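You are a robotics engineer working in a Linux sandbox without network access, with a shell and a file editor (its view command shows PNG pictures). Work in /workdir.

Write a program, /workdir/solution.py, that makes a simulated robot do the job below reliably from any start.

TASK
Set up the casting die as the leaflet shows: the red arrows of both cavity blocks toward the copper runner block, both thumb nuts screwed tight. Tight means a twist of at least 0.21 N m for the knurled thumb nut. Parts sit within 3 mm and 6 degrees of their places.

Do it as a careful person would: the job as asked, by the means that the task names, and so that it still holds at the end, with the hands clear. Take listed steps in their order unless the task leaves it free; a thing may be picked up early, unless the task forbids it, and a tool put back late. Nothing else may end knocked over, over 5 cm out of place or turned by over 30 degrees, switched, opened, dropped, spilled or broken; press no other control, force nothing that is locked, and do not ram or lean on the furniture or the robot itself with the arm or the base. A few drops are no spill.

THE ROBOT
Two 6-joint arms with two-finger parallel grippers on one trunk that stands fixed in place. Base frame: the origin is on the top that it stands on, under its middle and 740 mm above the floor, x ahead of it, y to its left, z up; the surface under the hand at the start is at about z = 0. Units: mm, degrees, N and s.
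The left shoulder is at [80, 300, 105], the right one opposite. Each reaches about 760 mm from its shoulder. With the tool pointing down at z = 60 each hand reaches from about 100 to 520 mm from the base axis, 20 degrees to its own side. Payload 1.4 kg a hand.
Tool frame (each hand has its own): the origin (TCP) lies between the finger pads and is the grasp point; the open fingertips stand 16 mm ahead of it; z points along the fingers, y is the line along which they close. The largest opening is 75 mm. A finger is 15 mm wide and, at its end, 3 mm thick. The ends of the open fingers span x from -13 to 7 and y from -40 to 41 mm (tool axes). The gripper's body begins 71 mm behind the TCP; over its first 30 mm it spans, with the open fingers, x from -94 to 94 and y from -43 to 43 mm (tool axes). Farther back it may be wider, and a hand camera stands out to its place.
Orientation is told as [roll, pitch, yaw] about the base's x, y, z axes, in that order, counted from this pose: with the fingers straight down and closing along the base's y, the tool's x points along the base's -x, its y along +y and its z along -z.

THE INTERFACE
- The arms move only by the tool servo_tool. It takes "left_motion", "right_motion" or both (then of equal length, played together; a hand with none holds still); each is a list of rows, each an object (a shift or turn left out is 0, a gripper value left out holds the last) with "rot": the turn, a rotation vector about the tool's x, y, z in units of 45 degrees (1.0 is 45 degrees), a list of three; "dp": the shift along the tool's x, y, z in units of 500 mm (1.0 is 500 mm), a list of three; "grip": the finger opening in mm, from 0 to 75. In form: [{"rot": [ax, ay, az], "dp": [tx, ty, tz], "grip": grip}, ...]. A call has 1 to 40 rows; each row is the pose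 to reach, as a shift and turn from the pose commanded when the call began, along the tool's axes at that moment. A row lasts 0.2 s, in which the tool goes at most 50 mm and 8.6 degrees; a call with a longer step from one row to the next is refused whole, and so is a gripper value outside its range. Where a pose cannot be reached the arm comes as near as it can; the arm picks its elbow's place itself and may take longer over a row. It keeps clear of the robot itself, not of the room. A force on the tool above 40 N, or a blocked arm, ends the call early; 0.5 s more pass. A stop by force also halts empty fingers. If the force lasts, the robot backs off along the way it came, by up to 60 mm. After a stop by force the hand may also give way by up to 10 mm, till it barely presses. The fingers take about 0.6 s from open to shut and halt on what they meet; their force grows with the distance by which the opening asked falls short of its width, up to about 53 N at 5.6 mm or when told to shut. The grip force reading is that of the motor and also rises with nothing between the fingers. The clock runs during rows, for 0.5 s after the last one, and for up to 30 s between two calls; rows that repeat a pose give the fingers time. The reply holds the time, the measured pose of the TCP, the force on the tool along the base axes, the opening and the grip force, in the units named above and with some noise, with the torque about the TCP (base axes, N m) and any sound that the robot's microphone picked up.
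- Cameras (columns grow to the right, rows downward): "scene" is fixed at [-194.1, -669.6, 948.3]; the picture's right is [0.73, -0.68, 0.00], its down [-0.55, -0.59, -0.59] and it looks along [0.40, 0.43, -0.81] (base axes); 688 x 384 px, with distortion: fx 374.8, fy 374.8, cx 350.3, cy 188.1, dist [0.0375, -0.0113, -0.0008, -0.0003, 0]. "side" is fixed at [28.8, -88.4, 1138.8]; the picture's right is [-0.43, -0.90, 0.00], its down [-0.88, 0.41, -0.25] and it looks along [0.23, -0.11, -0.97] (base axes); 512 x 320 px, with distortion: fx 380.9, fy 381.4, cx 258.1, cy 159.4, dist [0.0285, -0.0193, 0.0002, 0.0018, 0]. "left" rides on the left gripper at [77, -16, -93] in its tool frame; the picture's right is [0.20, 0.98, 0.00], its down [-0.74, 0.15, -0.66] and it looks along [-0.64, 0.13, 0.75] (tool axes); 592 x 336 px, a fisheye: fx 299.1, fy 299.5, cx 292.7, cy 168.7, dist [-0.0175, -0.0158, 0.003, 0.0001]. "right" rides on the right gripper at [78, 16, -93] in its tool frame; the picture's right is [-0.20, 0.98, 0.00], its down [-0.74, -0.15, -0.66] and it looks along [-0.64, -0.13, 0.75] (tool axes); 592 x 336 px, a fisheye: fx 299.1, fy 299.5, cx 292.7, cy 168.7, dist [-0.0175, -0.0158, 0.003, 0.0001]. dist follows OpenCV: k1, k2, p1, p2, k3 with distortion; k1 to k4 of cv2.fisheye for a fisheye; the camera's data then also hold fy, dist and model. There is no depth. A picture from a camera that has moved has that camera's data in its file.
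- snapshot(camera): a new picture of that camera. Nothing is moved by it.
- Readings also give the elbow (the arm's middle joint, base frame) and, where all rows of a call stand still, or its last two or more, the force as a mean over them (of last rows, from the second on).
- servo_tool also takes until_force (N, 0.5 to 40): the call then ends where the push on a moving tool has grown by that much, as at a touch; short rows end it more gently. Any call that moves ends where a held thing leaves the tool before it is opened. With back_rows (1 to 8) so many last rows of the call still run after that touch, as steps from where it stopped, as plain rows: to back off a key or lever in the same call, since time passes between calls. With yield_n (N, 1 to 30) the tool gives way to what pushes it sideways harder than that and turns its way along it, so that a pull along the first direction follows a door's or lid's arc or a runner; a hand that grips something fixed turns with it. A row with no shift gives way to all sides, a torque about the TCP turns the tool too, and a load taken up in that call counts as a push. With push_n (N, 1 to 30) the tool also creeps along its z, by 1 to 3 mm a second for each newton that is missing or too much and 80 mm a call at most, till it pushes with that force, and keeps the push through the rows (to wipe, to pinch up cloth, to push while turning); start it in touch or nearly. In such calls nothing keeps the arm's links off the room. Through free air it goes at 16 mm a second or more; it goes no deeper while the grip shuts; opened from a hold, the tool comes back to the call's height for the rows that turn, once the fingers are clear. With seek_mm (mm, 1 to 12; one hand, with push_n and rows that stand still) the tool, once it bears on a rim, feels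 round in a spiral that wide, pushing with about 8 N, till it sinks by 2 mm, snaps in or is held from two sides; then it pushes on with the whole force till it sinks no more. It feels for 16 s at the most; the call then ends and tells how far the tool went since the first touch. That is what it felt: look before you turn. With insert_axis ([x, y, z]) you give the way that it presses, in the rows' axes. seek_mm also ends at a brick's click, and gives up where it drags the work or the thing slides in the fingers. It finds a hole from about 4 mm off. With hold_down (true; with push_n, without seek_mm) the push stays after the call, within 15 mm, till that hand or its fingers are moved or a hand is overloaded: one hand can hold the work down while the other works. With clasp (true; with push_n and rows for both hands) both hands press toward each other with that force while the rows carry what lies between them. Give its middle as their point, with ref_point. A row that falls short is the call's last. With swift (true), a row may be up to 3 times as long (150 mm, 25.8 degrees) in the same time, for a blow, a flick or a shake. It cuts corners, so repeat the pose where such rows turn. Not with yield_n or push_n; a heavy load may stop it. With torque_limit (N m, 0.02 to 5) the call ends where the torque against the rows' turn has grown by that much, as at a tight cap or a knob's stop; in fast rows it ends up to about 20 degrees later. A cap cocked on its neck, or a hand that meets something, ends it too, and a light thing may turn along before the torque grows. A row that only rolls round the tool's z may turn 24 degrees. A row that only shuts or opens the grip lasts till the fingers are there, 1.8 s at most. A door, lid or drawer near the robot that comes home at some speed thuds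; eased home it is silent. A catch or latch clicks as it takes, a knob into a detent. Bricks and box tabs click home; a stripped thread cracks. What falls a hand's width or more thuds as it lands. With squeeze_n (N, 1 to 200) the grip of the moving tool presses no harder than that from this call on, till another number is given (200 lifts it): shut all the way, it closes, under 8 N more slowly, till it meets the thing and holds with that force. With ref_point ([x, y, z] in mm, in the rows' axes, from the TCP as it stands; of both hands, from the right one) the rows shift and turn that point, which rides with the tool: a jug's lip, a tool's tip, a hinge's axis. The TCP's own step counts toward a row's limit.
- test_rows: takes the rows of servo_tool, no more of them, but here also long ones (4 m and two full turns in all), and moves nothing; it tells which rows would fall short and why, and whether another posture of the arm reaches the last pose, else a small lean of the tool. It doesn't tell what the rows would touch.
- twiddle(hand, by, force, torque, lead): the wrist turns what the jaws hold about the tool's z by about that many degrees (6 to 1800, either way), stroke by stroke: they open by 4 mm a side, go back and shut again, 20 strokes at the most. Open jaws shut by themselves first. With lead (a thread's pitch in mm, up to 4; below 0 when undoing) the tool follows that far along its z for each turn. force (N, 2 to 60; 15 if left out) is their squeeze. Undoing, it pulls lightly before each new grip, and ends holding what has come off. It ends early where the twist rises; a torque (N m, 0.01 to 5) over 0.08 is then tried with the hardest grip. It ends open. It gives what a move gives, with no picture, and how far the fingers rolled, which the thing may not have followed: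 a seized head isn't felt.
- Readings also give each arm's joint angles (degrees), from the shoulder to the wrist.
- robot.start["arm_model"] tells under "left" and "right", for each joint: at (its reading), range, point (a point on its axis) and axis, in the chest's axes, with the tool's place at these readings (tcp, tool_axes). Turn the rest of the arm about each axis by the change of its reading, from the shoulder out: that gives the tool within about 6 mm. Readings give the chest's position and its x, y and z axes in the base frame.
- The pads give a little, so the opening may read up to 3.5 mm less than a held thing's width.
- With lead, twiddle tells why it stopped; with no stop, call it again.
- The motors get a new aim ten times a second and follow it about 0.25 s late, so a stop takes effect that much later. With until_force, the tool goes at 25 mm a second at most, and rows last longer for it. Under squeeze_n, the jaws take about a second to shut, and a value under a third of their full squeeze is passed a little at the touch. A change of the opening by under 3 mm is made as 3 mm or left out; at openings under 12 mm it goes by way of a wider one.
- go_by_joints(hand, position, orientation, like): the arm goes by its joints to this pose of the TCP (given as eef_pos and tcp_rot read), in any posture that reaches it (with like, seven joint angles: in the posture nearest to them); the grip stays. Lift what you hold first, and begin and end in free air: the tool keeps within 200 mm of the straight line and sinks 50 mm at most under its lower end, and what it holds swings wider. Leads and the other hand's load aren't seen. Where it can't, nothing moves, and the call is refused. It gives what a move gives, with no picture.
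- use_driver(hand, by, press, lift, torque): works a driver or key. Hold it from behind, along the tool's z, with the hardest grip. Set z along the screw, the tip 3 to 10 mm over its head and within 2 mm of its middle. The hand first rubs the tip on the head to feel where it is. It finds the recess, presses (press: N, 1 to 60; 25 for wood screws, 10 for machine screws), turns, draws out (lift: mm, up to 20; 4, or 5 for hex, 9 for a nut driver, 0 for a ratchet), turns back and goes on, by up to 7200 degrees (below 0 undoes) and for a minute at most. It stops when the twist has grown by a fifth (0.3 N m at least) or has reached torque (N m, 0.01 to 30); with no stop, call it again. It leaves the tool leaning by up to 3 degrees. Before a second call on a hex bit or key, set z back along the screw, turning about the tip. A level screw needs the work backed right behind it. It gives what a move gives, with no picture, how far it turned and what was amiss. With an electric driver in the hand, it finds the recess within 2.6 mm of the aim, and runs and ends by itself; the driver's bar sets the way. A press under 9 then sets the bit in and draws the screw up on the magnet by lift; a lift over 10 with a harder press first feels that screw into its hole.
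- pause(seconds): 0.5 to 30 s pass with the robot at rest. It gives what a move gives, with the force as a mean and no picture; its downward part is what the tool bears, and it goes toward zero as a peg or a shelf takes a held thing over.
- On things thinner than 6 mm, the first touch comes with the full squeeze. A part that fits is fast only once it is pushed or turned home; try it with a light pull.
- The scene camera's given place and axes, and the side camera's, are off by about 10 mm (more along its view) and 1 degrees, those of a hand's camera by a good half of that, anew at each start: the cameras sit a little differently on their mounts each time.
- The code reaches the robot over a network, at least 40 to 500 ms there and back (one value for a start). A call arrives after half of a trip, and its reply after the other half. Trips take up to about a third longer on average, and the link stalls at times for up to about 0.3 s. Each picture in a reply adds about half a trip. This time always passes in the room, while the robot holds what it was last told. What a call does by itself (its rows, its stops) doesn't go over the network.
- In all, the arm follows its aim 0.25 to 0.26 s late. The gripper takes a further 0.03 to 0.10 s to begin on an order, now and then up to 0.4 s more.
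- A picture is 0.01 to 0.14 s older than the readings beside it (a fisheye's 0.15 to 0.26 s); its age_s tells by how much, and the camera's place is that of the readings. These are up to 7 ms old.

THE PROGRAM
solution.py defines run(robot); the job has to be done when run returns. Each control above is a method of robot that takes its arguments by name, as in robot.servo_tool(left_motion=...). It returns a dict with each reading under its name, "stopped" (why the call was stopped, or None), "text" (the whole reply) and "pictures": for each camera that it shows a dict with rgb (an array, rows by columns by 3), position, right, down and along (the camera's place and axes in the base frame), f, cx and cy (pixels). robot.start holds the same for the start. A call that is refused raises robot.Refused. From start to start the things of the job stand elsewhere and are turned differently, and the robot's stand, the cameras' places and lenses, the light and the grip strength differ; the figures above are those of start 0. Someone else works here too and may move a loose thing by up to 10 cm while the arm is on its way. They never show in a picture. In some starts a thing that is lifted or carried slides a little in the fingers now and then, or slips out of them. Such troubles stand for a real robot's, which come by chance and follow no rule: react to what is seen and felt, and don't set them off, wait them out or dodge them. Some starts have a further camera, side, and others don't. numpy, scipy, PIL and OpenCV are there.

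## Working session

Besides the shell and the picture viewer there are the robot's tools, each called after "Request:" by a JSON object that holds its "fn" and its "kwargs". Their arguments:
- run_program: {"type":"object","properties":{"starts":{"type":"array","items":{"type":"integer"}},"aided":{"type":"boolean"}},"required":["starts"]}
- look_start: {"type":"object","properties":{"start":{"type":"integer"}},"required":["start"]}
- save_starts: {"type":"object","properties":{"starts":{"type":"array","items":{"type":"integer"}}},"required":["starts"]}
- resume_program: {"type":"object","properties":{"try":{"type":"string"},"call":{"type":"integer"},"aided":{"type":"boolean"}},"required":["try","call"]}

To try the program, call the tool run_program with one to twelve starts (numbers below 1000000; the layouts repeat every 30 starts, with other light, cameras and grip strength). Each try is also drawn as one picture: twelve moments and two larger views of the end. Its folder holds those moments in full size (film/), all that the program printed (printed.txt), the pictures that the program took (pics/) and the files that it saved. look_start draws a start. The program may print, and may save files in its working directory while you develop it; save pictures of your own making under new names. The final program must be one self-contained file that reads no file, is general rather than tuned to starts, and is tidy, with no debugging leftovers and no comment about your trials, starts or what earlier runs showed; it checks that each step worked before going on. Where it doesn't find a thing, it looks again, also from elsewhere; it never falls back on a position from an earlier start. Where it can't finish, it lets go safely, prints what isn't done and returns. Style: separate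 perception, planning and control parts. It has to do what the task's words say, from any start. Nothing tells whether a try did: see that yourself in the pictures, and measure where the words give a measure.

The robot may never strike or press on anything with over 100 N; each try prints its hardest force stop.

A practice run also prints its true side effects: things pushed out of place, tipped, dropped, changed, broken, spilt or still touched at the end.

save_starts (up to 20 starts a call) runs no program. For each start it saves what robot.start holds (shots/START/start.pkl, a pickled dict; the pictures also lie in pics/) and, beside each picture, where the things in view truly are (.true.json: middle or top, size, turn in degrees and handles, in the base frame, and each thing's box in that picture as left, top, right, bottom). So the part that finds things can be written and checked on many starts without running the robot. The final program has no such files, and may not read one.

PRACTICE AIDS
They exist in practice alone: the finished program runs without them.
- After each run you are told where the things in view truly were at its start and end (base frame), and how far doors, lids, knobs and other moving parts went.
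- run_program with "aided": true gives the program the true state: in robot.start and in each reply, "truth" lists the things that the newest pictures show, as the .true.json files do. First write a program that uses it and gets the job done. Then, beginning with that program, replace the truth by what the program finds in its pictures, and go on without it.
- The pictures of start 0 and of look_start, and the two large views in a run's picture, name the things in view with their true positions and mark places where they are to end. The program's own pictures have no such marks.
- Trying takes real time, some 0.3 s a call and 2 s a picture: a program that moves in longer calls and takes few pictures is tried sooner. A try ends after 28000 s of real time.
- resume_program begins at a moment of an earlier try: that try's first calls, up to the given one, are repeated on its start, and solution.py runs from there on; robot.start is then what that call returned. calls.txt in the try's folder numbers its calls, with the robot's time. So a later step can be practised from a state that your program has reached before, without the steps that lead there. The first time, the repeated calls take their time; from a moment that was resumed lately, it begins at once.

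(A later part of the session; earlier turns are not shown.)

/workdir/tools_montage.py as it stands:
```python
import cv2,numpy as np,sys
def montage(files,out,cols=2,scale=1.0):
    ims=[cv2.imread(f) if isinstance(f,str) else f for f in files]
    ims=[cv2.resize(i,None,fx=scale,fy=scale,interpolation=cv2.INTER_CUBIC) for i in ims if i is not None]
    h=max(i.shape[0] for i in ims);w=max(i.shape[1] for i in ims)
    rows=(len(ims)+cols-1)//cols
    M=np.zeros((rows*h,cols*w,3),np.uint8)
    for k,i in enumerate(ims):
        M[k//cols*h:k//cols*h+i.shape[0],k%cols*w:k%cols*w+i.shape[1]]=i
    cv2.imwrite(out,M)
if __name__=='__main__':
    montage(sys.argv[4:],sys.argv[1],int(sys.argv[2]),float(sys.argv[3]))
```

```bash
cd /workdir; ls runs | tail -15; wc -l src/*; cat src/52_planner.py
```

```text
048_start161
048_start163
048_start167
049_start188
049_start192
049_start195
049_start196
049_start199
049_start200
049_start203
049_start204
049_start205
049_start206
049_start207
049_start208
    46 src/00_head.py
    86 src/10_geometry.py
    90 src/20_chain.py
   261 src/22_shapes.py
    82 src/24_kinds.py
    93 src/26_die.py
    97 src/30_picture.py
   133 src/32_match.py
   258 src/34_world.py
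    97 src/36_finder.py
   348 src/38_eyes.py
    62 src/39_bench.py
   103 src/50_space.py
   409 src/52_planner.py
   194 src/60_arm.py
   186 src/62_hand.py
    94 src/64_fitting.py
   134 src/66_screwing.py
   176 src/68_scout.py
   170 src/70_job.py
  3119 total
# ======================================================================================
# Planning: grasps
# ======================================================================================

PITCHES = (0, -10, 10, -20, 20, -30, 30, -37, 37, -42)
MOST_SLANT = 38.0
FINGERTIP_ENDS = np.array([-4.4, 6.7])    # along the tool's x


def toppled(pose):
    return 20 < tilt_of(pose)


def next_rests(kind, pose):
    """The rests that one turn brings a toppled body to, on its way to stand."""
    return kind.sides if tilt_of(pose) > 135 else [STANDING]


def grasp_of(kind, closing, pitch, lean=0.0):
    """The tool's pose in a standing body's frame. A pitched hand holds it higher, by as much as the fingertips dip."""
    dip = heading(abs(pitch)) @ (kind.bite, FINGERTIP_ENDS[1]) - kind.bite
    return (shift(z=kind.grip_height + max(dip - 0.5, 0)) @ turn(z=closing) @ turn(x=lean) @ tool_attitude(0, pitch)
            @ shift(z=kind.bite - FINGERTIP))


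def turning_grasp(kind, closing, pitch):
    """A grasp in which a body can be turned over: the fingertips keep off every side that it may lie on."""
    attitude = tool_attitude(closing, pitch)
    point = np.array([0, 0, kind.grip_height]) if kind.round else kind.middle
    across, ahead = attitude[:3, 0], attitude[:3, 2]
    to_sides = np.array(kind.size) / 2 - np.sign(ahead) * (point - kind.middle) - 2

    def bite(aside):
        ends = np.outer(aside + FINGERTIP_ENDS, across * np.sign(ahead)).max(axis=0)
        return min(kind.bite, *((to_sides - ends)[abs(ahead) > 0.1] / abs(ahead[abs(ahead) > 0.1])))

    aside = max((-1.15, -3.3, 1.0), key=bite)
    return shift(*point) @ attitude @ shift(aside, 0, bite(aside) - FINGERTIP)


def closings_of(kind):
    return np.arange(0, kind.period, 90) if not kind.round and kind.size[0] < OPEN - 5 else kind.closings


# The grasps to choose from, each with a cost of its own and the least that its slant will add to that.

@lru_cache
def fitting_grasps(kind):
    return [(grasp_of(kind, closing, pitch), 0.0, abs(pitch) / 12)
            for pitch, closing in itertools.product(PITCHES[:1 if kind is NUT else None], kind.closings)]


@lru_cache
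def plain_grasps(kind):
    return [(grasp_of(kind, closing, pitch), 3.0 * (closing not in kind.closings), abs(pitch) / 12)
            for pitch, closing in itertools.product(PITCHES, closings_of(kind))]


@lru_cache
def awkward_grasps(kind):
    """Grasps that are steeply pitched or not square to the body, for one that can't be reached otherwise."""
    askew = itertools.product((0,) if kind.round else (0, 15, -15), (0, 12, -12))
    grasps = [(grasp_of(kind, closing + twist, pitch, lean), (abs(twist) + abs(lean)) / 6, abs(pitch) / 12)
              for (twist, lean), pitch, closing in itertools.product(askew, PITCHES + (42, -46, 46), closings_of(kind))]
    return [each for each in grasps if width_across(kind, each[0]) < OPEN - 5]


@lru_cache
def turning_grasps(kind):
    pitches = [pitch for pitch in np.arange(-180, 180, 7.5) if abs(pitch) <= 90 or not kind.reversible]
    return [(turning_grasp(kind, closing, pitch), 3.0 * (closing not in kind.closings), 0.0)
            for pitch, closing in itertools.product(sorted(pitches, key=abs), closings_of(kind))]


def pinches(kind, pose):
    """Grasps deep down and across a body in any way. They only serve to take it out of a corner."""
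    upright = abs(pose[2, 2]) > 0.7
    yaws = [0] if upright and kind.round else np.arange(0, 360, 22.5)
    grasps = []
    for pitch, yaw in itertools.product((0, -15, 15, -30, 30, -42), yaws):
        level = inverse(pose) @ turn(z=yaw + yaw_of(pose if upright else pose @ turn(y=90)))
        corners = apply(inverse(level), kind.shape.corners)
        low, high = corners.min(axis=0), corners.max(axis=0)
        cos, sin = heading(abs(pitch))
        bite = ((high[2] - low[2]) / 2 - 3 - np.ptp(FINGERTIP_ENDS) / 2 * sin) / cos
        grasp = (level @ shift(*(low + high) / 2) @ tool_attitude(0, pitch)
                 @ shift(-FINGERTIP_ENDS.mean(), 0, bite - FINGERTIP))
        if bite > 1.5 and high[1] - low[1] < OPEN - 5:
            grasps.append((grasp, abs((yaw + 45) % 90 - 45) / 3, abs(pitch) / 12))
    return grasps


def skew_of(kind, grasp):
    """By how much the line along which the fingers close is not square to the body's sides."""
    line = np.abs(grasp[:2, 1])
    return np.arccos(min(length(line) if kind.round else line.max(), 1)) / RAD


def width_across(kind, grasp):
    skew = skew_of(kind, grasp)
    if skew > 20:
        return np.ptp(kind.shape.corners @ grasp[:3, 1])
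    cos, sin = heading(skew)
    return (kind.size[np.abs(grasp[:2, 1]).argmax()] + np.ptp(FINGERTIP_ENDS) * sin) / cos


def fingertips(tool):
    return apply(tool, [(x, 0, FINGERTIP) for x in FINGERTIP_ENDS])


def depth_of(kind, pose, grasp):
    """How far the fingertips reach below a body's top."""
    return apply(pose, kind.shape.corners)[:, 2].max() - fingertips(pose @ grasp)[:, 2].min()


def lift_for(kind, pose, grasp):
    return max(42.0 if kind is PILLAR else 32.0, depth_of(kind, pose, grasp) + 14)


def tipped(kind, pose, grasp):
    """The pose in which a body is let go of: short of its rest, if that spares the hand a steep slant."""
    tool = pose @ grasp
    slant = np.arctan2(tool[2, 0], -tool[2, 2]) / RAD
    spared = np.clip(slant - np.clip(slant, -MOST_SLANT, MOST_SLANT), -kind.tipping, kind.tipping)
    return kind.on_floor(tool @ turn(y=-spared) @ inverse(grasp)) if spared else pose


# ======================================================================================
# Planning: moves
# ======================================================================================


@dataclass
class Move:
    """A body's way to a goal in one grip."""
    body: Body
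    side: str
    grasp: np.ndarray            # the tool's pose in the body's frame
    goal: np.ndarray
    spin: np.ndarray             # the turn at the goal that makes no difference to the body's looks
    opening: float
    seat: Seat
    cost: float = 0.0
    strain: float = 0.0          # the part of the cost that falls at the goal
    postures: tuple = ()         # the arm's, at both ends

    @property
    def width(self):
        return width_across(self.body.kind, self.grasp)

    @property
    def askew(self):
        return skew_of(self.body.kind, self.grasp) > 3

    def holds_at(self, gap):
        """Whether fingers that have closed to this gap hold the body; one that is taken askew may turn in them."""
        least, most = (min(self.body.kind.size), self.width + 2) if self.askew else (self.width, self.width)
        return least - 4.5 < gap < most + 2


def cheapest(moves):
    return min(filter(None, moves), key=lambda move: move.cost, default=None)


class Planner:
    """Chooses the arm and the grasp for each part, and free places where a part can change hands.

    `hampering(side, joints, gap)` tells what the robot's guard against meeting itself costs at a posture.
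    """

    def __init__(self, world, bench, parked, hampering):
        self.world, self.bench, self.parked, self.hampering = world, bench, parked, hampering
        self.notes = {side: [] for side in SIDES}
        self.known = {}

    def note(self, side, joints, cost):
        """Keeps in mind that there was a trouble at a posture."""
        self.notes[side].append((joints, cost))

    def toll(self, side, joints, gap):
        """What the guard and earlier troubles add to a posture's cost."""
        noted = sum(cost for other, cost in self.notes[side] if np.abs(other - joints).max() < 3.5)
        return noted if noted == np.inf else noted + self.hampering(side, joints, gap)

    def recall(self, key, work):
        """Works a thing out only once while a move is being chosen."""
            self.known[key] = work()

    def effort(self, space, tools, gap):
        """What it costs to bring the hand through these poses, and the postures at both ends; inf if it can't."""
        postures = []
        for tool in tools:
            postures.append(self.world.solve(space.side, tool, postures[-1] if postures else None, margin=4.5))
            if postures[-1] is None:
                return np.inf, ()
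        ends, cramp = (postures[0], postures[-1]), 0.0
        for joints in ends:
            room, below = space.room(joints, gap)
            if min(room, below) < 1.5:
                return np.inf, ()
            cramp = max(cramp, 12 / room + max(0, 5 - below) / 2 + max(0, 12 - space.chain.slack(joints)) ** 2 / 30)
        joints, tool = postures[0], tools[0]
        reach = space.chain.radius(tool[:3, 3]) / 200 + max(0, 74 - joints[2]) / 5 + max(0, joints[2] - 120) ** 2 / 100
        return cramp + reach + (180 - tilt_of(tool)) / 24 + abs(tool[2, 1]) * 15 + abs(joints[5]) / 200, ends

    def best_way(self, body, side, grasps, gap, pose, seat=None, leaving=False):
        """Of like grasps, the cheapest for taking a body at a pose or `leaving` it there: cost, posture and grasp."""
        def tools(grasp):
            if seat:
                return [pose @ shift(*point) @ grasp for point in [(0, 0, 0), *seat.lane[::-1]]]
            tool = (tipped(body.kind, pose, grasp) if leaving else pose) @ grasp
            return [tool, shift(z=lift_for(body.kind, pose, grasp)) @ tool]

        def choose():
            space = self.recall((body, side), lambda: Space(self.world, self.bench, side, body, self.parked))
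            options = [(*self.effort(space, tools(grasp), gap), grasp) for grasp in grasps
                       if abs((pose @ grasp)[2, 1]) < 0.25 and (pose @ grasp)[2, 2] < (-0.45 if leaving else -0.66)]
            best = (np.inf, None, None)
            for cost, ends, grasp in sorted(options, key=lambda option: option[0]):
                for joints in ends:
                    cost += self.toll(side, joints, gap) if cost < best[0] else 0
                if cost < best[0]:
                    best = (cost, ends[0], grasp)
            return best

        return self.recall((body, side, grasps[0].tobytes(), gap, pose.tobytes(), seat, leaving), choose)

    def direct(self, body, pose, goal, grasps, seat=None):
        """The best move that takes a body from a pose to a goal in one of these grasps, or None."""
        kind, best = body.kind, None
        for side in sorted(SIDES, key=lambda side: self.world.chains[side].radius(pose[:3, 3])):
            for spare, (grasp, cost, slant) in itertools.product((20, 11), grasps):
                cost, bound = cost + (spare < 20), best.cost if best else np.inf
                if cost + slant + 3 > bound:
                    continue
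                width, alike = width_across(kind, grasp), kind.spins @ grasp
                opening = min(width + spare, OPEN)
                taking, start, take = self.best_way(body, side, alike, opening, pose)
                if cost + taking + 1.5 < bound:
                    strain, end, leave = self.best_way(body, side, alike, width + 10, goal, seat, leaving=True)
                    if cost + taking + strain < bound:
                        best = Move(body, side, take, goal, leave @ inverse(take), opening, seat,
                                    cost + taking + strain, strain, (start, end))
        return best

    def to_seat(self, body, pose, seat):
        """The move that takes a body from a pose straight to a seat, or None. Only a pillar need not stand for it."""
        if toppled(pose) and body.kind is not PILLAR:
            return None
        grasps = (turning_grasps if toppled(pose) else fitting_grasps)(body.kind)
        return self.direct(body, pose, self.world.goal_of(seat), grasps, seat)

    def free_places(self, body, toward, count):
        """Places on the bare bench with room round them, those near a point first."""
        reach = length(body.kind.size) / 2
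        places = self.bench.bare(reach + 15)[:, :2]
        others = np.vstack([apply(self.world.pose(other), other.kind.shape.probes)
                            for other in self.world.bodies if other is not body] + [self.world.trunk.probes])
        places = places[places[:, 0] > 60]
        room = cdist(places, others[:, :2]).min(axis=1) - reach
        places, room = places[room > 18], room[room > 18]
        chosen = []
        for index in np.argsort(np.linalg.norm(places - toward[:2], axis=1) - 4 * np.minimum(room, 45)):
            if len(chosen) < count and all(length(places[index] - other) > 45 for other in chosen):
                chosen.append(places[index])
        return chosen

    def poses_at(self, kind, rest, place):
        """The poses in which a body may be laid on a place in one of its rests."""
        ahead = self.world.chains["left" if place[1] > 0 else "right"].bearing(place)
        yaws = np.arange(0, 360, 90) if any(rest) else [0] if kind.round else np.arange(0, kind.period, 45)
        return [kind.resting(rest, *place[:2], ahead + yaw) for yaw in yaws]

    def sites(self, body, rests, toward, count):
        return (self.poses_at(body.kind, rest, place)
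                for rest in rests for place in self.free_places(body, toward, count))

    def via(self, body, grasps, sites, onward):
        """The best move to the first of these sites that will do; `onward` tells what is left to pay after a move."""
        for site in sites:
            moves = [self.direct(body, self.world.pose(body), goal, grasps) for goal in site]
            move = cheapest(replace(move, cost=move.cost + onward(move)) for move in moves if move)
            if move and move.cost < np.inf:
                return move
        return None

    def relay(self, body, seat, grasps, most_strain=np.inf, rest=STANDING):
        """A move to a free place from which the body can be taken to its seat, or None."""
        def onward(first):
            second = self.to_seat(body, first.goal, seat)
            return second.cost if second and second.strain < most_strain else np.inf

        toward = np.array([230.0, (self.world.pose(body)[1, 3] + 2 * self.world.goal_of(seat)[1, 3]) / 3])
        return self.via(body, grasps, self.sites(body, [rest], toward, 14), onward)

    def beside(self, body):
        """A handy point for the arm on a body's side of the bench."""
        return np.array([280.0, np.clip(self.world.pose(body)[1, 3], -450, 450)])

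    def aside(self, body, grasps, away=40, rests=(STANDING,)):
        """A move that sets a body on a free place some way from where it is, or None."""
        def onward(move):
            return 0 if move.strain < 12 and length((move.goal - self.world.pose(body))[:2, 3]) >= away else np.inf

        return self.via(body, grasps, self.sites(body, rests, self.beside(body), 8), onward)

    def turning_cost(self, move):
        """What it costs to turn a body nearer to upright on the place where a move leaves it."""
        kind, place = move.body.kind, apply(move.goal, move.body.kind.middle)
        if not toppled(move.goal):
            return 0.0
        turns = (self.direct(move.body, move.goal, goal, turning_grasps(kind))
                 for rest in next_rests(kind, move.goal) for goal in self.poses_at(kind, rest, place))
        return min((each.cost for each in turns if each), default=np.inf)

    def righting(self, body, seat):
        """A move that turns a toppled body nearer to upright, or else lays it so that the next move can; or None."""
        kind, grasps, rests = body.kind, turning_grasps(body.kind), next_rests(body.kind, self.world.pose(body))
        if kind is PILLAR:
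            return self.relay(body, seat, grasps, rest=kind.rests[0])
        return (self.aside(body, grasps, 0, rests)
                or self.via(body, grasps, self.sites(body, rests, self.world.middle(body), 1), lambda move: 0)
                or self.via(body, grasps, self.sites(body, kind.rests[1:], self.beside(body), 8), self.turning_cost))

    def set_down(self, body, side):
        """A move that sets a held body on a free place, or just above it if it has slid far up between the fingers."""
        self.known = {}
        kind, tool = body.kind, self.world.pose(side)
        grasp = inverse(self.world.pose(body)) @ tool
        gap, moves = width_across(kind, grasp) + 10, []
        for site in self.sites(body, dict.fromkeys([STANDING, *kind.rests]), tool[:3, 3], 25):
            for goal in site:
                goal = shift(z=np.clip(2.5 - fingertips(goal @ grasp)[:, 2].min(), 0, 8)) @ goal
                cost, _, leave = self.best_way(body, side, kind.spins @ grasp, gap, goal, leaving=True)
                if cost < np.inf:
                    moves.append(Move(body, side, grasp, goal, leave @ inverse(grasp), OPEN, None, cost))
            if moves and cheapest(moves).cost < 14:
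                break
        if not moves:
            raise Trouble(f"there is no place to set the {kind.name} down")
        return cheapest(moves)

    def neighbours(self, body, within):
        """The loose bodies near a body, the nearest first."""
        gaps = {other: cdist(*(apply(self.world.pose(each), each.kind.shape.probes) for each in (body, other))).min()
                for other in self.world.bodies if other is not body and other.kind in LOOSE and not other.fitted}
        return sorted((other for other in gaps if gaps[other] < within), key=gaps.get)

    def out_of_the_way(self, body):
        return self.aside(body, (turning_grasps if toppled(self.world.pose(body)) else plain_grasps)(body.kind))

    def out_of_a_corner(self, body):
        """A move to a free place for a body that the usual grasps don't get at, or None."""
        kind, pose = body.kind, self.world.pose(body)
        sites = self.sites(body, kind.rests, self.beside(body), 8)
        return (not toppled(pose) and self.aside(body, awkward_grasps(kind))
                or self.via(body, pinches(kind, pose), sites, self.turning_cost))

    def transfer(self, pillar, seat, direct):
        """A move of the fitted pillar to the free seat, if the loose one gets to the other seat much more easily."""
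        pose, fitted = self.world.pose(pillar), [body for body in self.world.of_kind(PILLAR) if body.fitted]
        if not fitted or (direct and direct.cost < 9):
            return None
        move = self.to_seat(fitted[0], self.world.pose(fitted[0]), seat)
        if move and direct:
            refill = self.to_seat(pillar, pose, replace(seat, x=-seat.x))
            return move if refill and refill.cost < direct.cost and move.strain < direct.strain - 2 else None
        return move

    def toward(self, body, seat, direct):
        """The next move of a body toward a seat: the direct one, unless the arm would work under needless strain."""
        kind, goal = body.kind, self.world.goal_of(seat)
        if toppled(self.world.pose(body)):
            return direct or self.righting(body, seat)
        for rider in self.neighbours(body, 25) if kind is PLATE else []:
            if self.world.bottom(rider) > PLATE.size[2] / 2:
                return self.out_of_the_way(rider) or self.out_of_a_corner(rider)
        if kind is PILLAR:
            return self.transfer(body, seat, direct) or direct or self.relay(body, seat, plain_grasps(kind))
        easiest = direct and self.to_seat(body, goal, seat)
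        if direct and (not easiest or direct.strain < easiest.strain + 3):
            return direct
        return self.relay(body, seat, plain_grasps(kind), direct.strain - 2 if direct else np.inf) or direct

    def next_move(self, bodies, seats):
        """The next move toward filling one of these seats with one of these bodies."""
        self.known = {}
        direct = {(body, seat): self.to_seat(body, self.world.pose(body), seat)
                  for body, seat in itertools.product(bodies, seats)}

        def cost(pair):
            way = length((self.world.pose(pair[0]) - self.world.goal_of(pair[1]))[:3, 3])
            return direct[pair].cost if direct[pair] else 22 + way / 100

        pairs = min((list(zip(bodies, order)) for order in itertools.permutations(seats, len(bodies))),
                    key=lambda pairs: sum(map(cost, pairs)))
        ranked = sorted(direct, key=lambda pair: (pair not in pairs, cost(pair)))
        moves = itertools.chain(
            (self.toward(*pair, direct[pair]) for pair in ranked),
            (self.out_of_the_way(neighbour) for body in bodies for neighbour in self.neighbours(body, 20)),
            map(self.out_of_a_corner, bodies),
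            (self.out_of_the_way(neighbour) for body in bodies for neighbour in self.neighbours(body, 60)))
        move = next(filter(None, moves), None)
        if not move:
            self.notes = {side: [] for side in SIDES}
            raise Baffled(f"no way is found to take the {bodies[0].kind.name} to its place", bodies[0])
        return move
```

```bash
cd /workdir; cat src/70_job.py; tail -30 runs/049_start188/trace.txt | cut -c1-220; ls runs/049_start188 | head -50
```

```text
# ======================================================================================
# The job
# ======================================================================================

MOST_TROUBLES = 7


class Job:
    def __init__(self, robot):
        arms = {side: Arm(robot, side) for side in SIDES}
        first = robot.start["pictures"]
        mounts = {side: inverse(arm.reading) @ camera_pose(first[side]) for side, arm in arms.items()}
        self.world = World({side: arm.chain for side, arm in arms.items()}, mounts)
        eyes, bench = Eyes(self.world), Bench()
        self.hands = {side: Hand(arm, self.world, eyes, bench) for side, arm in arms.items()}
        self.scout = Scout(self.hands, self.world, eyes, bench)
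        self.planner = Planner(self.world, bench, self.scout.parked, self.scout.hampering)
        self.nuts = {}
        for side, arm in arms.items():
            eyes.find_fingers(Picture(first[side], side, (arm.joints, np.zeros(6)), arm.gap))

    def do(self):
        self.scout.survey()
        self.work()

    def work(self):
        for seats in self.world.steps:
            self.persist(self.fill, seats)
        first, second = self.world.steps[-1]
        for seat, action in ((second, Screwing.snug), (first, Screwing.snug), (first, Screwing.tighten),
                             (second, Screwing.tighten), (first, Screwing.tighten)):
            self.persist(self.screw, seat, action)

    def persist(self, action, *arguments):
        """Does a step; after a trouble it puts things in order and goes on."""
        trouble, patience = None, MOST_TROUBLES
        while patience > 0:
            try:
                if trouble:
                    self.recover(trouble)
                return action(*arguments)
            except Stuck:
                raise
            except Trouble as caught:
                print(f"Trouble: {caught}")
                trouble, patience = caught, patience - caught.gravity
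        raise trouble

    def recover(self, trouble):
        if trouble.lost in self.world.bodies:
            self.world.lose(trouble.lost)
        if self.world.die:
            self.world.shake(self.world.die, 5 * JOSTLED)
        self.free_hands()
        if trouble.lost:
            self.scout.refind(trouble.lost)

    def free_hands(self):
        """Draws the hands up out of the work and sets down what they hold."""
        for hand in self.hands.values():
            hand.back_off()
        for side, hand in self.hands.items():
            if hand.load:
                self.put_down(self.planner.set_down(hand.load, side))

    def put_down(self, move):
        if not self.scout.hand(move.side).put_down(move):
            self.world.lose(move.body)
            self.scout.refind(move.body)

    def loose(self, kind):
        """The bodies of a kind that are not fitted yet; they are looked for if there are none."""
        if all(body.fitted for body in self.world.of_kind(kind)):
            self.scout.search([kind])
        bodies = [body for body in self.world.of_kind(kind) if not body.fitted]
        if not bodies:
            raise Stuck(f"no {kind.name} is found")
        return bodies

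    def fill(self, seats):
        """Fills the seats of one step of the leaflet."""
        self.loose(BOLSTER)
        for _ in range(12):
            free = [seat for seat in seats if not seat.body]
            if not free:
                return
            self.leave_nuts()
            bodies = self.loose(free[0].kind)
            dropped_in = [pair for pair in itertools.product(bodies, free) if self.world.sits_in(*pair)]
            if dropped_in and free[0].kind is not NUT:
                self.world.fit(*dropped_in[0])
            else:
                on_the_die = [body for body in bodies if self.world.bottom(body) > 8]
                self.try_move(self.planner.next_move(on_the_die or bodies, free), seats)
        raise Trouble(f"the {seats[0].kind.name} doesn't get to its place")

    def try_move(self, move, seats):
        """Carries a move out; if that fails, the planner learns to avoid its postures."""
        try:
            self.carry_out(move, seats)
        except Barred:
            self.planner.note(move.side, move.postures[move.body.parent == move.side], np.inf)
            raise
        except Trouble as trouble:
            for joints in move.postures if not trouble.lost else ():
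                self.planner.note(move.side, joints, 2.0)
            raise

    def carry_out(self, move, seats):
        hand = self.scout.hand(move.side)
        hand.take(move)
        for seat in seats:
            if seat.body is move.body:
                seat.body, move.body.fitted = None, False
        if not move.seat:
            return self.put_down(move)
        fitting = Fitting(hand, move)
        fitting.insert()
        if move.body.kind is NUT:
            fitting.let_go()
            self.nuts[move.seat] = Screwing(hand, move.seat)
            self.persist(self.screw, move.seat, Screwing.run_down)
        elif not fitting.leave():
            self.confirm(move.seat)

    def confirm(self, seat):
        """Looks at a seat from other sides; a part that isn't seen there counts as lost."""
        body = seat.body
        pictures = self.scout.look_round(self.world.pose(body)[:3, 3])
        self.scout.follow(pictures)
        verdicts = [picture.shown[body] for picture in pictures if body in picture.shown]
        if verdicts and not any(verdicts):
            seat.body = None
            raise Trouble(f"the {body.kind.name} isn't in its seat", body)

    def screw(self, seat, action):
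        screwing = self.nuts[seat]
        if not screwing.at_nut:
            self.leave_nuts()
            self.scout.hand(screwing.hand.side)
            screwing.reach()
        action(screwing)

    def leave_nuts(self):
        for screwing in self.nuts.values():
            screwing.leave()

    def undone(self):
        left = [f"{seat.kind.name} not in place" for seats in self.world.steps for seat in seats if not seat.body]
        tight = sum(screwing.twist >= TIGHT for screwing in self.nuts.values())
        return left + ["thumb nut not tight"] * (NUT.count - tight)

    def withdraw(self):
        self.free_hands()
        for side in SIDES:
            self.scout.park(side)


def run(robot):
    job = Job(robot)
    for action in (job.do, job.withdraw):
        try:
            action()
        except Trouble as trouble:
            print(f"Stopped: {trouble}")
    if job.undone():
        print("Not done: " + ", ".join(job.undone()))
    else:
        twists = " and ".join(f"{screwing.twist:.2f}" for screwing in job.nuts.values())
        print(f"The die is set up; the nuts took {twists} N m.")
  1847 look 5 / 5 0.80/1.00  [-0.1 0.5 -0.1 -0.0 0.1 45.0] gap 50.5 w 0.0
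2014 TAKE thick washer left pitch 20 tilt 0  cost 8.8 5.5 seat [171.9 168.7 -0.0]
  2019 look 7 / 7 0.57/1.00   gap 39.4 w 0.0
  2022 look 5 / 5 0.63/1.00   gap 39.4 w 0.0
  2025 look 4 / 4 0.49/1.00   gap 39.4 w 0.0
  2034 look 3 / 3 0.58/0.58 0.55/0.13  [-1.2 -0.5 48.4 0.1 0.6 -0.4] gap 17.6 w 0.2
  2041 look 3 / 3 0.65/0.58 0.59/0.12  [2.0 -1.0 38.6 0.0 11.9 0.2] gap 17.6 w 0.2
    2043 stage [2.0 -0.0 28.1 0.7 12.2 0.2] [-1.5 -0.2 -1.0]
    2045 stage [-1.7 0.1 24.5 -0.1 12.4 0.0] [-0.4 -1.1 -0.9]
    2048 stage [-0.9 0.1 20.6 0.2 0.2 -0.3] [-0.6 -1.1 0.2]
    2050 stage [-0.9 0.1 -0.8 0.2 0.4 -0.2] [-0.9 -0.7 2.6]
    2052 stage [-0.2 -0.5 -0.0 -0.1 0.0 0.1] [1.6 0.7 1.1]
  2053 look 3 / 3 0.51/0.49 0.51/0.12  [-0.2 -0.3 -0.1 -0.2 0.0 0.1] gap 17.6 w 0.2
  attempt True [12.0 -0.0]
  2059 look 4 / 4 0.69/0.95  [0.2 -0.0 -0.0 0.0 0.0 90.0] gap 27.5 w 0.0
2104 TAKE thick washer right pitch 30 tilt 0  cost 12.6 7.8 seat [464.8 -255.0 -0.0]
  2106 look 1 / 1 0.55/1.00   gap 40.2 w 0.0
  2109 look 1 / 1 0.52/1.00   gap 40.2 w 0.0
  2112 look 1 / 1 0.39/1.00   gap 40.2 w 0.0
  2115 look 0 / 1 0.36/1.00 MISS  gap 40.2 w 0.0
  2118 look 0 / 1 0.36/1.00 MISS  gap 40.2 w 0.0
  2125 look 7 / 7 0.74/0.57 0.54/0.30  [3.4 1.1 55.5 2.2 3.0 0.0] gap 17.3 w 0.2
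  2133 look 6 / 6 0.72/0.57 0.51/0.30  [-1.2 1.6 37.5 -8.1 -8.2 0.0] gap 17.3 w 0.2
    2135 stage [-2.2 1.8 28.1 -8.5 -8.5 -0.0] [0.5 1.1 0.0]
    2137 stage [-1.5 -0.1 27.1 -8.4 -8.5 -0.0] [0.6 0.8 1.0]
    2140 stage [0.5 -0.8 20.9 -0.1 -0.3 0.5] [0.4 -2.1 -0.3]
    2142 stage [0.5 0.7 -1.4 -0.1 0.0 0.1] [0.3 0.2 3.8]
    2144 stage [0.9 -0.4 0.1 -0.2 -0.2 0.1] [1.7 2.5 1.3]
  2145 look 6 / 7 0.33/0.45 0.58/0.41 MISS [1.1 -0.2 0.0 -0.1 -0.2 0.1] gap 17.3 w 0.2
2145 TROUBLE the thick washer isn't seen in the hand
calls.txt
ck_1026.pkl
ck_1070.pkl
ck_1226.pkl
ck_1304.pkl
ck_1503.pkl
ck_1561.pkl
ck_163.pkl
ck_1637.pkl
ck_1665.pkl
ck_1751.pkl
ck_1847.pkl
ck_2059.pkl
ck_361.pkl
ck_781.pkl
ck_85.pkl
ck_866.pkl
ck_look1001.pkl
ck_look1009.pkl
ck_look1011.pkl
ck_look1020.pkl
ck_look1026.pkl
ck_look1039.pkl
ck_look1041.pkl
ck_look1043.pkl
ck_look1049.pkl
ck_look1057.pkl
ck_look1064.pkl
ck_look1070.pkl
ck_look1190.pkl
ck_look1192.pkl
ck_look1194.pkl
ck_look1196.pkl
ck_look1198.pkl
ck_look1208.pkl
ck_look121.pkl
ck_look1215.pkl
ck_look1220.pkl
ck_look1226.pkl
ck_look123.pkl
ck_look125.pkl
ck_look1268.pkl
ck_look127.pkl
ck_look1270.pkl
ck_look1272.pkl
ck_look1274.pkl
ck_look1276.pkl
ck_look1283.pkl
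ck_look129.pkl
ck_look1290.pkl
```

```bash
cd /workdir; ls runs/049_start188 | grep -v '^ck_' | head -30; tail -8 runs/049_start188/calls.txt | cut -c1-250; cat runs/049_start188/printed.txt | tail -20 | cut -c1-250; cat dev/dbg.py; cat dev/replay.py
```

```text
calls.txt
film
film.png
my_1001.png
my_1009.png
my_1011.png
my_1020.png
my_1026.png
my_1039.png
my_1041.png
my_1043.png
my_1049.png
my_1057.png
my_1064.png
my_1070.png
my_1190.png
my_1192.png
my_1194.png
my_1196.png
my_1198.png
my_1208.png
my_121.png
my_1215.png
my_1220.png
my_1226.png
my_123.png
my_125.png
my_1268.png
my_127.png
my_1270.png
2140 2051.4 s servo_tool
2141 2051.6 s test_rows
2142 2055.9 s servo_tool
2143 2056.1 s test_rows
2144 2059.2 s servo_tool
2145 2059.4 s snapshot
2146 2060.0 s test_rows
2147 2065.7 s servo_tool
Trouble: the thick washer isn't seen in the hand
  at 2145
def _wrap(cls,name,after):
    f=getattr(cls,name)
    def g(s,*a,**k):
        r=f(s,*a,**k);after(s,r,*a,**k);return r
    setattr(cls,name,g)
def _n(): return _R[0].base+len(_R[0].log)
def _fl(x): return '['+' '.join(f'{v:.1f}' for v in x)+']'
_cur=[None]
def _look(s,r,*b):
    if b: draw(s,str(_n()),b)
    L(' ',_n(),'look',sum(r.values()),'/',len(r),' '.join(_ms.get(k,'-') for k in b),'MISS' if b and not r.get(b[0]) else '',_fl(_cur[0].offset()) if _cur[0] else '',f'gap {s.arm.gap} w {s.arm.weight:.1f}')
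_ms={}
def _m(s,r,p,b): _ms[b]=f'{r.support:.2f}/{r.seen:.2f}' if r else '-'
_wrap(Eyes,'match',_m)
_hl=Hand.look
def _pre(s,*b):
    f=io.BytesIO();_P(f).dump((0,(s.world,s.side,s.arm.posture,s.arm.gap,b)));open(f'ck_look{_n()+1}.pkl','wb').write(_zl.compress(f.getvalue(),1))
    return _hl(s,*b)
import io,re
Hand.look=_pre
_wrap(Hand,'look',_look)
def _ease(s,r,*a,**k):
    if _cur[0] and 'push' in k: L('   ',_n(),'stage',_fl(_cur[0].offset()),_fl(s.arm.reply[s.side+'_contact_force']))
_wrap(Hand,'ease',_ease)
def _init(s,r,*a): _cur[0]=s
_wrap(Fitting,'__init__',_init)
_take=Hand.take
def _t(s,m):
    _cur[0]=None;L(_n(),'TAKE',m.body.kind.name,m.side,'pitch',round(180-tilt_of(m.grasp)),'tilt',round(tilt_of(s.world.pose(m.body))),'ASKEW'*bool(m.askew),'cost',round(m.cost,1),round(m.strain,1),'seat' if m.seat else 'relay',_fl(s.world.pose(m.body)[:3,3]));_take(s,m)
Hand.take=_t
_wrap(Fitting,'attempt',lambda s,r,st:L('  attempt',r,_fl(st[0].lean)))
def L(*a):
    with open('trace.txt','a') as f: print(*a,file=f)
_job=[None]
def _hook(cls,name):
    f=getattr(cls,name)
    def g(s,*a,**k):
        _job[0]=s;s.planner.known={};save(s,str(_n()));return f(s,*a,**k)
    setattr(cls,name,g)
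_hook(Job,'loose')
_rc=Job.recover
def _recover(s,t):
    _cur[0]=None;L(_n(),'TROUBLE',t);print('  at',_n());s.planner.known={};save((s,t),'t'+str(_n()));return _rc(s,t)
Job.recover=_recover
_wrap(Screwing,'turn',lambda s,r,p:L('   ',_n(),'turn',len(p),r and round(r,2),'h',round(s.height,1),s.arm.torque[2],s.arm.squeeze))
_wrap(Screwing,'__init__',lambda *a:_cur.__setitem__(0,None))
_wrap(Screwing,'tighten',lambda s,r:L(_n(),'TIGHT',round(s.twist,2)))
_wrap(Hand,'put_down',lambda s,r,m:L(' ',_n(),'PUT',bool(r),_fl(m.goal[:3,3]),round(tilt_of(m.goal))))
def _found(s,r,p,strays=(),near=None,fallen=False):
    if strays: L(' ',_n(),'READ',len(p),fallen,[(b.kind.name,_fl(s.world.middle(b)),round(tilt_of(s.world.pose(b)))) for b in r])
_wrap(Scout,'read',_found)
_rf=Scout.refind
def _refind(s,b):
    _cur[0]=None;save((_job[0],b),'r'+str(_n()));return _rf(s,b)
Scout.refind=_refind
_call=Arm.call
def _c(s,*a,**k):
    _call(s,*a,**k)
    if s.reply['stopped']: L(' ',_n(),'STOPPED',s.reply['stopped'])
    m=re.search(r'out of reach.*?\((.*?)\)',s.reply['text'])
    if m: L(' ',_n(),'SHORT',m[1][:90])
    for l in s.reply['text'].split('\n'):
        if re.search('sound|heard|thud|click',l): L(' ',_n(),'SOUND',l[:90])
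Arm.call=_c
import sys,os,glob,pickle,cv2,numpy as np
sys.path.insert(0,'/workdir')
from tools_montage import montage
G={'__name__':'solx'}
import types;M=types.ModuleType('solx');sys.modules['solx']=M;G=M.__dict__
exec(compile(open('/workdir/sol.py').read()+'\n'+open('/workdir/dev/rec.py').read(),'sol','exec'),G)
from solx import *
Body.trust=1.0;Eyes.doubted=[]
class End(BaseException): pass
class Fake:
    class Refused(Exception): pass
    def __init__(s,run):
        s.dir=glob.glob(f'/workdir/runs/{run}*')[0];s.start,s.log=pickle.load(open(s.dir+'/log.pkl','rb'));s.i=0;s.stop=10**9
        s.first=int(open(s.dir+'/printed.txt').read().split('calls ')[-1].split()[0])-len(s.log)
    def __getattr__(s,name):
        def g(**kw):
            if name=='test_rows' and (s.i>=len(s.log) or s.log[s.i][0]!=name): return {'text':'every row is in reach'}
            while name!='test_rows' and s.i<len(s.log) and s.log[s.i][0]=='test_rows': s.i+=1
            if s.i>=min(s.stop-s.first,len(s.log)): raise End()
            n,k,o=s.log[s.i];s.i+=1;assert n==name,(s.i,n,name)
            o=dict(o);o['pictures']={k:{**p,'rgb':cv2.imdecode(p['rgb'],1)} for k,p in o['pictures'].items()};return o
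        return g
def _fix(job):
    j=job[0] if isinstance(job,tuple) else job
    if hasattr(j,"steps"): j.world.steps=j.steps
    return job
def at(run,ck):
    r=Fake(run);G['_R'][0]=r;job=_fix(G["restore"](f"{r.dir}/ck_{ck}.pkl"));r.i=r.base-r.first;return r,job
def shots(run):
    """(world state before the look, picture, bodies) saved by dbg"""
    d=glob.glob(f'/workdir/runs/{run}*')[0];return sorted(glob.glob(d+'/ck_look*.pkl'),key=lambda f:int(f.split('look')[-1][:-4]))
def shot(run,n):
    r=Fake(run);G['_R'][0]=r;W,side,posture,gap,bodies=G['restore'](f'{r.dir}/ck_look{n}.pkl')
    p=r.log[n-1-r.first][2]['pictures'][side];p=Picture({**p,'rgb':cv2.imdecode(p['rgb'],1)},side,posture,gap);E=Eyes(W);E.enter(p)
    return W,E,p,bodies
def show(p,items,scale=4,crop=True,pad=25):
    im=cv2.resize(p.rgb[...,::-1].astype(np.uint8),None,fx=scale,fy=scale,interpolation=cv2.INTER_CUBIC);U=[]
    for shape,view,col,*bl in items:
        px=Edges(p,shape,view,bl[0] if bl else ()).pixels;U.append(px)
        for u in px: cv2.circle(im,tuple(np.round(((u+.5)*scale-.5)*16).astype(int).tolist()),16,col,-1,cv2.LINE_AA,4)
    if crop and len(U[0]):
        lo=((U[0].min(0)-pad).clip(0)*scale).astype(int);hi=((U[0].max(0)+pad)*scale).astype(int);im=im[lo[1]:hi[1],lo[0]:hi[0]]
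    return im
def rectify(p,view,z,xr,yr,s=10):
    g=np.stack(np.meshgrid(np.arange(-xr,xr,1/s)+.5/s,np.arange(yr,-yr,-1/s)-.5/s,[z]),-1)[:,:,0]
    im=p.sample(p.rgb,p.project(apply(view,g)),cv2.INTER_CUBIC).clip(0,255).astype(np.uint8)[...,::-1].copy()
    for x in range(-xr//5*5,xr,5):
        for y in range(-yr//5*5,yr,5): cv2.circle(im,(int((x+xr)*s),int((yr-y)*s)),1+(x%10==0 and y%10==0)+(x==0 or y==0),(0,255,0),-1)
    return im
```

```bash
cd /workdir; grep -E 'TAKE|PUT|READ|TROUBLE' runs/049_start205/trace.txt | head -50 | cut -c1-200; cat src/68_scout.py
```

```text
  97 READ 3 False [('pouring cone', '[410.9 200.5 30.0]', 0)]
148 TAKE copper runner block left pitch 0 tilt 0  cost 5.7 2.9 seat [429.6 437.1 -0.1]
470 TAKE cavity block left pitch 20 tilt 0  cost 8.4 5.8 seat [124.2 77.5 -0.1]
569 TAKE cavity block left pitch 20 tilt 0  cost 10.6 6.4 seat [139.0 474.8 -0.0]
822 TAKE slot core left pitch 30 tilt 0  cost 10.6 7.0 seat [246.9 110.4 0.2]
825 TROUBLE the slot core isn't where it was
  831 READ 3 True [('slot core', '[247.0 111.2 9.5]', 180)]
858 TAKE slot core left pitch 0 tilt 0  cost 10.3 7.6 seat [202.4 627.3 0.0]
1030 TAKE slot core right pitch 150 tilt 180  cost 13.4 5.2 relay [246.7 111.4 19.0]
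  1063 PUT False [273.1 63.4 7.7] 90
  1074 READ 3 True [('slot core', '[278.5 65.2 7.7]', 90)]
1110 TAKE slot core left pitch 52 tilt 90  cost 9.7 4.0 relay [285.3 71.8 7.7]
  1126 PUT False [280.0 70.0 0.0] 0
  1132 READ 3 True []
  1138 READ 3 True []
  1158 READ 10 True []
  1167 READ 4 True []
  1207 READ 13 True [('slot core', '[218.4 352.9 30.5]', 176)]
  1222 READ 3 True []
  1250 READ 7 True []
  1259 READ 3 True [('slot core', '[276.0 65.4 9.5]', 180)]
1334 TAKE slot core left pitch 142 tilt 180  cost 9.9 4.4 relay [276.0 65.4 19.0]
  1351 PUT False [273.1 63.4 7.7] 90
  1357 READ 3 True []
  1363 READ 3 True []
  1383 READ 10 True []
  1392 READ 4 True []
  1429 READ 13 True [('slot core', '[218.7 352.4 31.5]', 175)]
  1442 READ 3 True []
  1467 READ 7 True []
  1476 READ 3 True [('slot core', '[276.2 67.1 7.7]', 90)]
1486 TAKE slot core left pitch 52 tilt 90  cost 9.9 4.0 relay [269.4 60.5 7.7]
  1502 PUT False [280.0 60.0 0.0] 0
  1508 READ 3 True []
  1514 READ 3 True []
  1534 READ 10 True []
  1543 READ 4 True []
  1580 READ 13 True [('slot core', '[219.1 352.9 31.3]', 174)]
  1593 READ 3 True []
  1618 READ 7 True []
  1627 READ 3 True [('slot core', '[276.2 55.0 9.5]', 180)]
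1751 TAKE slot core left pitch 142 tilt 180  cost 10.0 4.3 relay [276.2 55.0 19.0]
  1767 PUT False [272.9 43.7 7.7] 90
  1773 READ 3 True []
  1779 READ 3 True []
  1799 READ 10 True [('slot core', '[219.0 335.5 43.5]', 90)]
  1813 READ 3 True []
  1824 READ 4 True []
  1861 READ 13 True []
  1884 READ 7 True []
# ======================================================================================
# Control: looking round
# ======================================================================================

# Poses to look from, the inner ones first: bearing (outward), radius, height, roll (outward), pitch.
VIEWS = [(-10, 220, 150, 0, 0), (-30, 330, 190, 0, -15), (-30, 200, 145, -60, 0), (-70, 200, 145, -40, 0),
         (0, 200, 145, -110, 0), (0, 200, 145, -60, 0), (0, 200, 145, 110, 0), (15, 200, 145, 60, 0),
         (35, 330, 190, 0, -15), (60, 290, 145, -110, 0), (90, 290, 145, -110, 0), (60, 330, 190, 0, -15),
         (75, 200, 145, 60, 0)]
MORE_VIEWS = [(bearing, radius, 135, roll, pitch) for bearing in (-55, -20, 15, 50, 85)
              for radius, roll, pitch in ((240, 30, 0), (420, -20, -20))]
PARKINGS = [(bearing, 170, 150, 0, 0) for bearing in (45, 30, 15, 0)]


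class Scout:
    """Moves the hands' cameras about to find things, and keeps the idle arm out of the way."""

    def __init__(self, hands, world, eyes, bench):
        self.hands, self.world, self.eyes, self.bench = hands, world, eyes, bench
        self.parked = {side: self.posture(side, PARKINGS[-1]) for side in SIDES}

    def posture(self, side, view):
        bearing, radius, height, roll, pitch = view
        chain, outward = self.world.chains[side], 1 if side == "left" else -1
        return chain.solve(chain.polar(bearing * outward, radius, height, roll * outward, pitch))

    def park(self, side):
        if np.abs(self.hands[side].arm.goal - self.parked[side]).max() > 1:
            self.hands[side].fly(self.parked[side])

    def hand(self, side):
        """A hand to work with, once the other one is parked."""
        self.park(opposite(side))
        return self.hands[side]

    def hampering(self, side, joints, gap):
        """What the robot's guard costs at a posture with the fingers this far open and the other arm parked."""
        arm = self.hands[side].arm
        cost = arm.known_hampering(joints, gap)
        if cost is None:
            self.hand(side).open_to(gap)
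            cost = arm.hampering(joints)
        return cost

    def survey(self):
        """Looks over the whole bench. Close looks at the die tell each arm's errors; then small things are placed."""
        pictures = self.sweep()
        self.eyes.take_landmarks(pictures, LANDMARKS)
        self.chart(pictures)
        places = [self.world.pose(body)[:3, 3] for kind in LANDMARKS for body in self.world.of_kind(kind)]
        close = [picture for side in SIDES for place in places[:1] for picture in self.look_round(place, side)]
        self.eyes.take_landmarks(close, LANDMARKS)
        for side in SIDES:
            self.eyes.calibrate(side, close + pictures)
        self.world.loosen(4)
        self.read(close + pictures)
        self.chart(close + pictures)
        self.search(LANDMARKS + LOOSE + (PILLAR,))

    def sweep(self):
        """Pictures from all round with both hands, keeping to where the bench has been seen to reach."""
        pictures = []
        for side, hand in self.hands.items():
            hand.arm.jump(self.parked[side])
            hand.sync()
        for side, hand in self.hands.items():
            for view in VIEWS:
                joints = self.posture(side, view)
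                if Space(self.world, self.bench, side).room_along([hand.arm.goal, joints, joints], OPEN, None, 15) > 15:
                    hand.check(hand.arm.travel([joints]))
                    pictures.append(hand.picture())
                    self.bench.take(pictures[-1], self.eyes)
            self.park(side)
        return pictures

    def chart(self, pictures):
        """Maps the bench afresh and chooses where the arms wait."""
        self.bench.forget()
        for picture in pictures:
            self.eyes.enter(picture)
            self.bench.take(picture, self.eyes)
        self.bench.find_clutter(self.world)
        self.sync()
        for side in SIDES:
            space = Space(self.world, self.bench, side)
            postures = (self.posture(side, view) for view in PARKINGS)
            self.parked[side] = max(postures, key=lambda joints: space.room(joints, OPEN)[0])

    def sync(self):
        for hand in self.hands.values():
            hand.sync()

    def follow(self, pictures, bodies=None):
        for picture in pictures:
            self.eyes.enter(picture)
            picture.shown = self.eyes.follow(picture, self.world.bodies if bodies is None else bodies)
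        self.sync()

    def read(self, pictures, strays=(), near=None, fallen=False):
        """Finds in these pictures what is missing, and returns it. The kinds `strays` may lie in any way."""
        world, eyes = self.world, self.eyes
        self.follow(pictures)
        known = list(world.bodies)
        eyes.take_landmarks(pictures, world.missing(LANDMARKS))
        eyes.take_pillars(pictures)
        for kind in world.missing(strays) if fallen else []:
            eyes.take_stray(pictures, kind, near)
        eyes.take_loose(pictures, world.missing(LOOSE))
        for kind in world.missing(strays) if not fallen else []:
            eyes.take_stray(pictures, kind, near)
        found = [body for body in world.bodies if body not in known]
        self.follow(pictures, found)
        return found

    def visit(self, side, postures):
        """The pictures from those of these postures that can be reached."""
        pictures, hand = [], self.hand(side)
        for joints in postures:
            if joints is not None and min(Space(self.world, self.bench, side).room(joints, OPEN)) > 15:
                corners = not self.hampering(side, joints, OPEN) and hand.way_to(joints, OPEN)
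                if corners:
                    hand.fly(joints, OPEN, corners)
                    pictures.append(hand.picture())
        return pictures

    def look_round(self, point, side=None):
        """Pictures of a place from three sides."""
        side = side or min(SIDES, key=lambda side: abs(self.world.chains[side].radius(point) - 280))
        chain, space = self.world.chains[side], Space(self.world, self.bench, side, parked=self.parked)

        def posture(roll):
            for back, height, share, pitch in itertools.product((0, 70, 150), (115, 150), (1, 0.4), (0, -20)):
                radius = max(chain.radius(point) - back, 190)
                joints = chain.solve(chain.polar(chain.bearing(point), radius, height, roll * share, pitch))
                if joints is not None and min(space.room(joints, OPEN)) > 15:
                    return joints
            return None

        return self.visit(side, [posture(roll) for roll in (-75, 0, 75)])

    def search(self, kinds, near=None):
        """Looks for the missing things of these kinds: where one was lost, at the plate, then all over the bench."""
        world, fallen = self.world, near is not None
        places = [near] if fallen else []
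        places += [world.middle(plate) for plate in world.of_kind(PLATE) if not plate.fitted]
        for place in places:
            if world.missing(kinds):
                self.read(self.look_round(place), kinds, place, fallen)
        sides = sorted(SIDES, key=lambda side: world.chains[side].radius(places[0]) if places else 0)
        for views, side in itertools.product((MORE_VIEWS, VIEWS), sides):
            if world.missing(kinds):
                pictures = self.visit(side, [self.posture(side, view) for view in views])
                for body in self.read(pictures, kinds, None, fallen):
                    self.look_closer(body, fallen)

    def look_closer(self, body, fallen):
        """Finds a loose body afresh from near by, where it shows better how it lies."""
        place = self.world.middle(body)
        pictures = self.look_round(place) if body.kind in LOOSE or toppled(self.world.pose(body)) else []
        if len(pictures) > 1:
            self.world.lose(body)
            self.read(pictures, [body.kind], place, fallen)

    def refind(self, body):
        """Looks for a body that is no longer followed.

        If it turns up just where it was, it is hard to see. If that goes on, what is there may be something else.
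        """
        place, known = apply(body.origin, body.kind.middle), list(self.world.bodies)
        if body.trust > 1.3:
            with self.eyes.doubting(place):
                self.search([body.kind], place)
        self.search([body.kind], place)
        for found in self.world.of_kind(body.kind):
            if found not in known and length(self.world.middle(found) - place) < 6:
                found.trust = min(body.trust * 1.25, 1.6)
```

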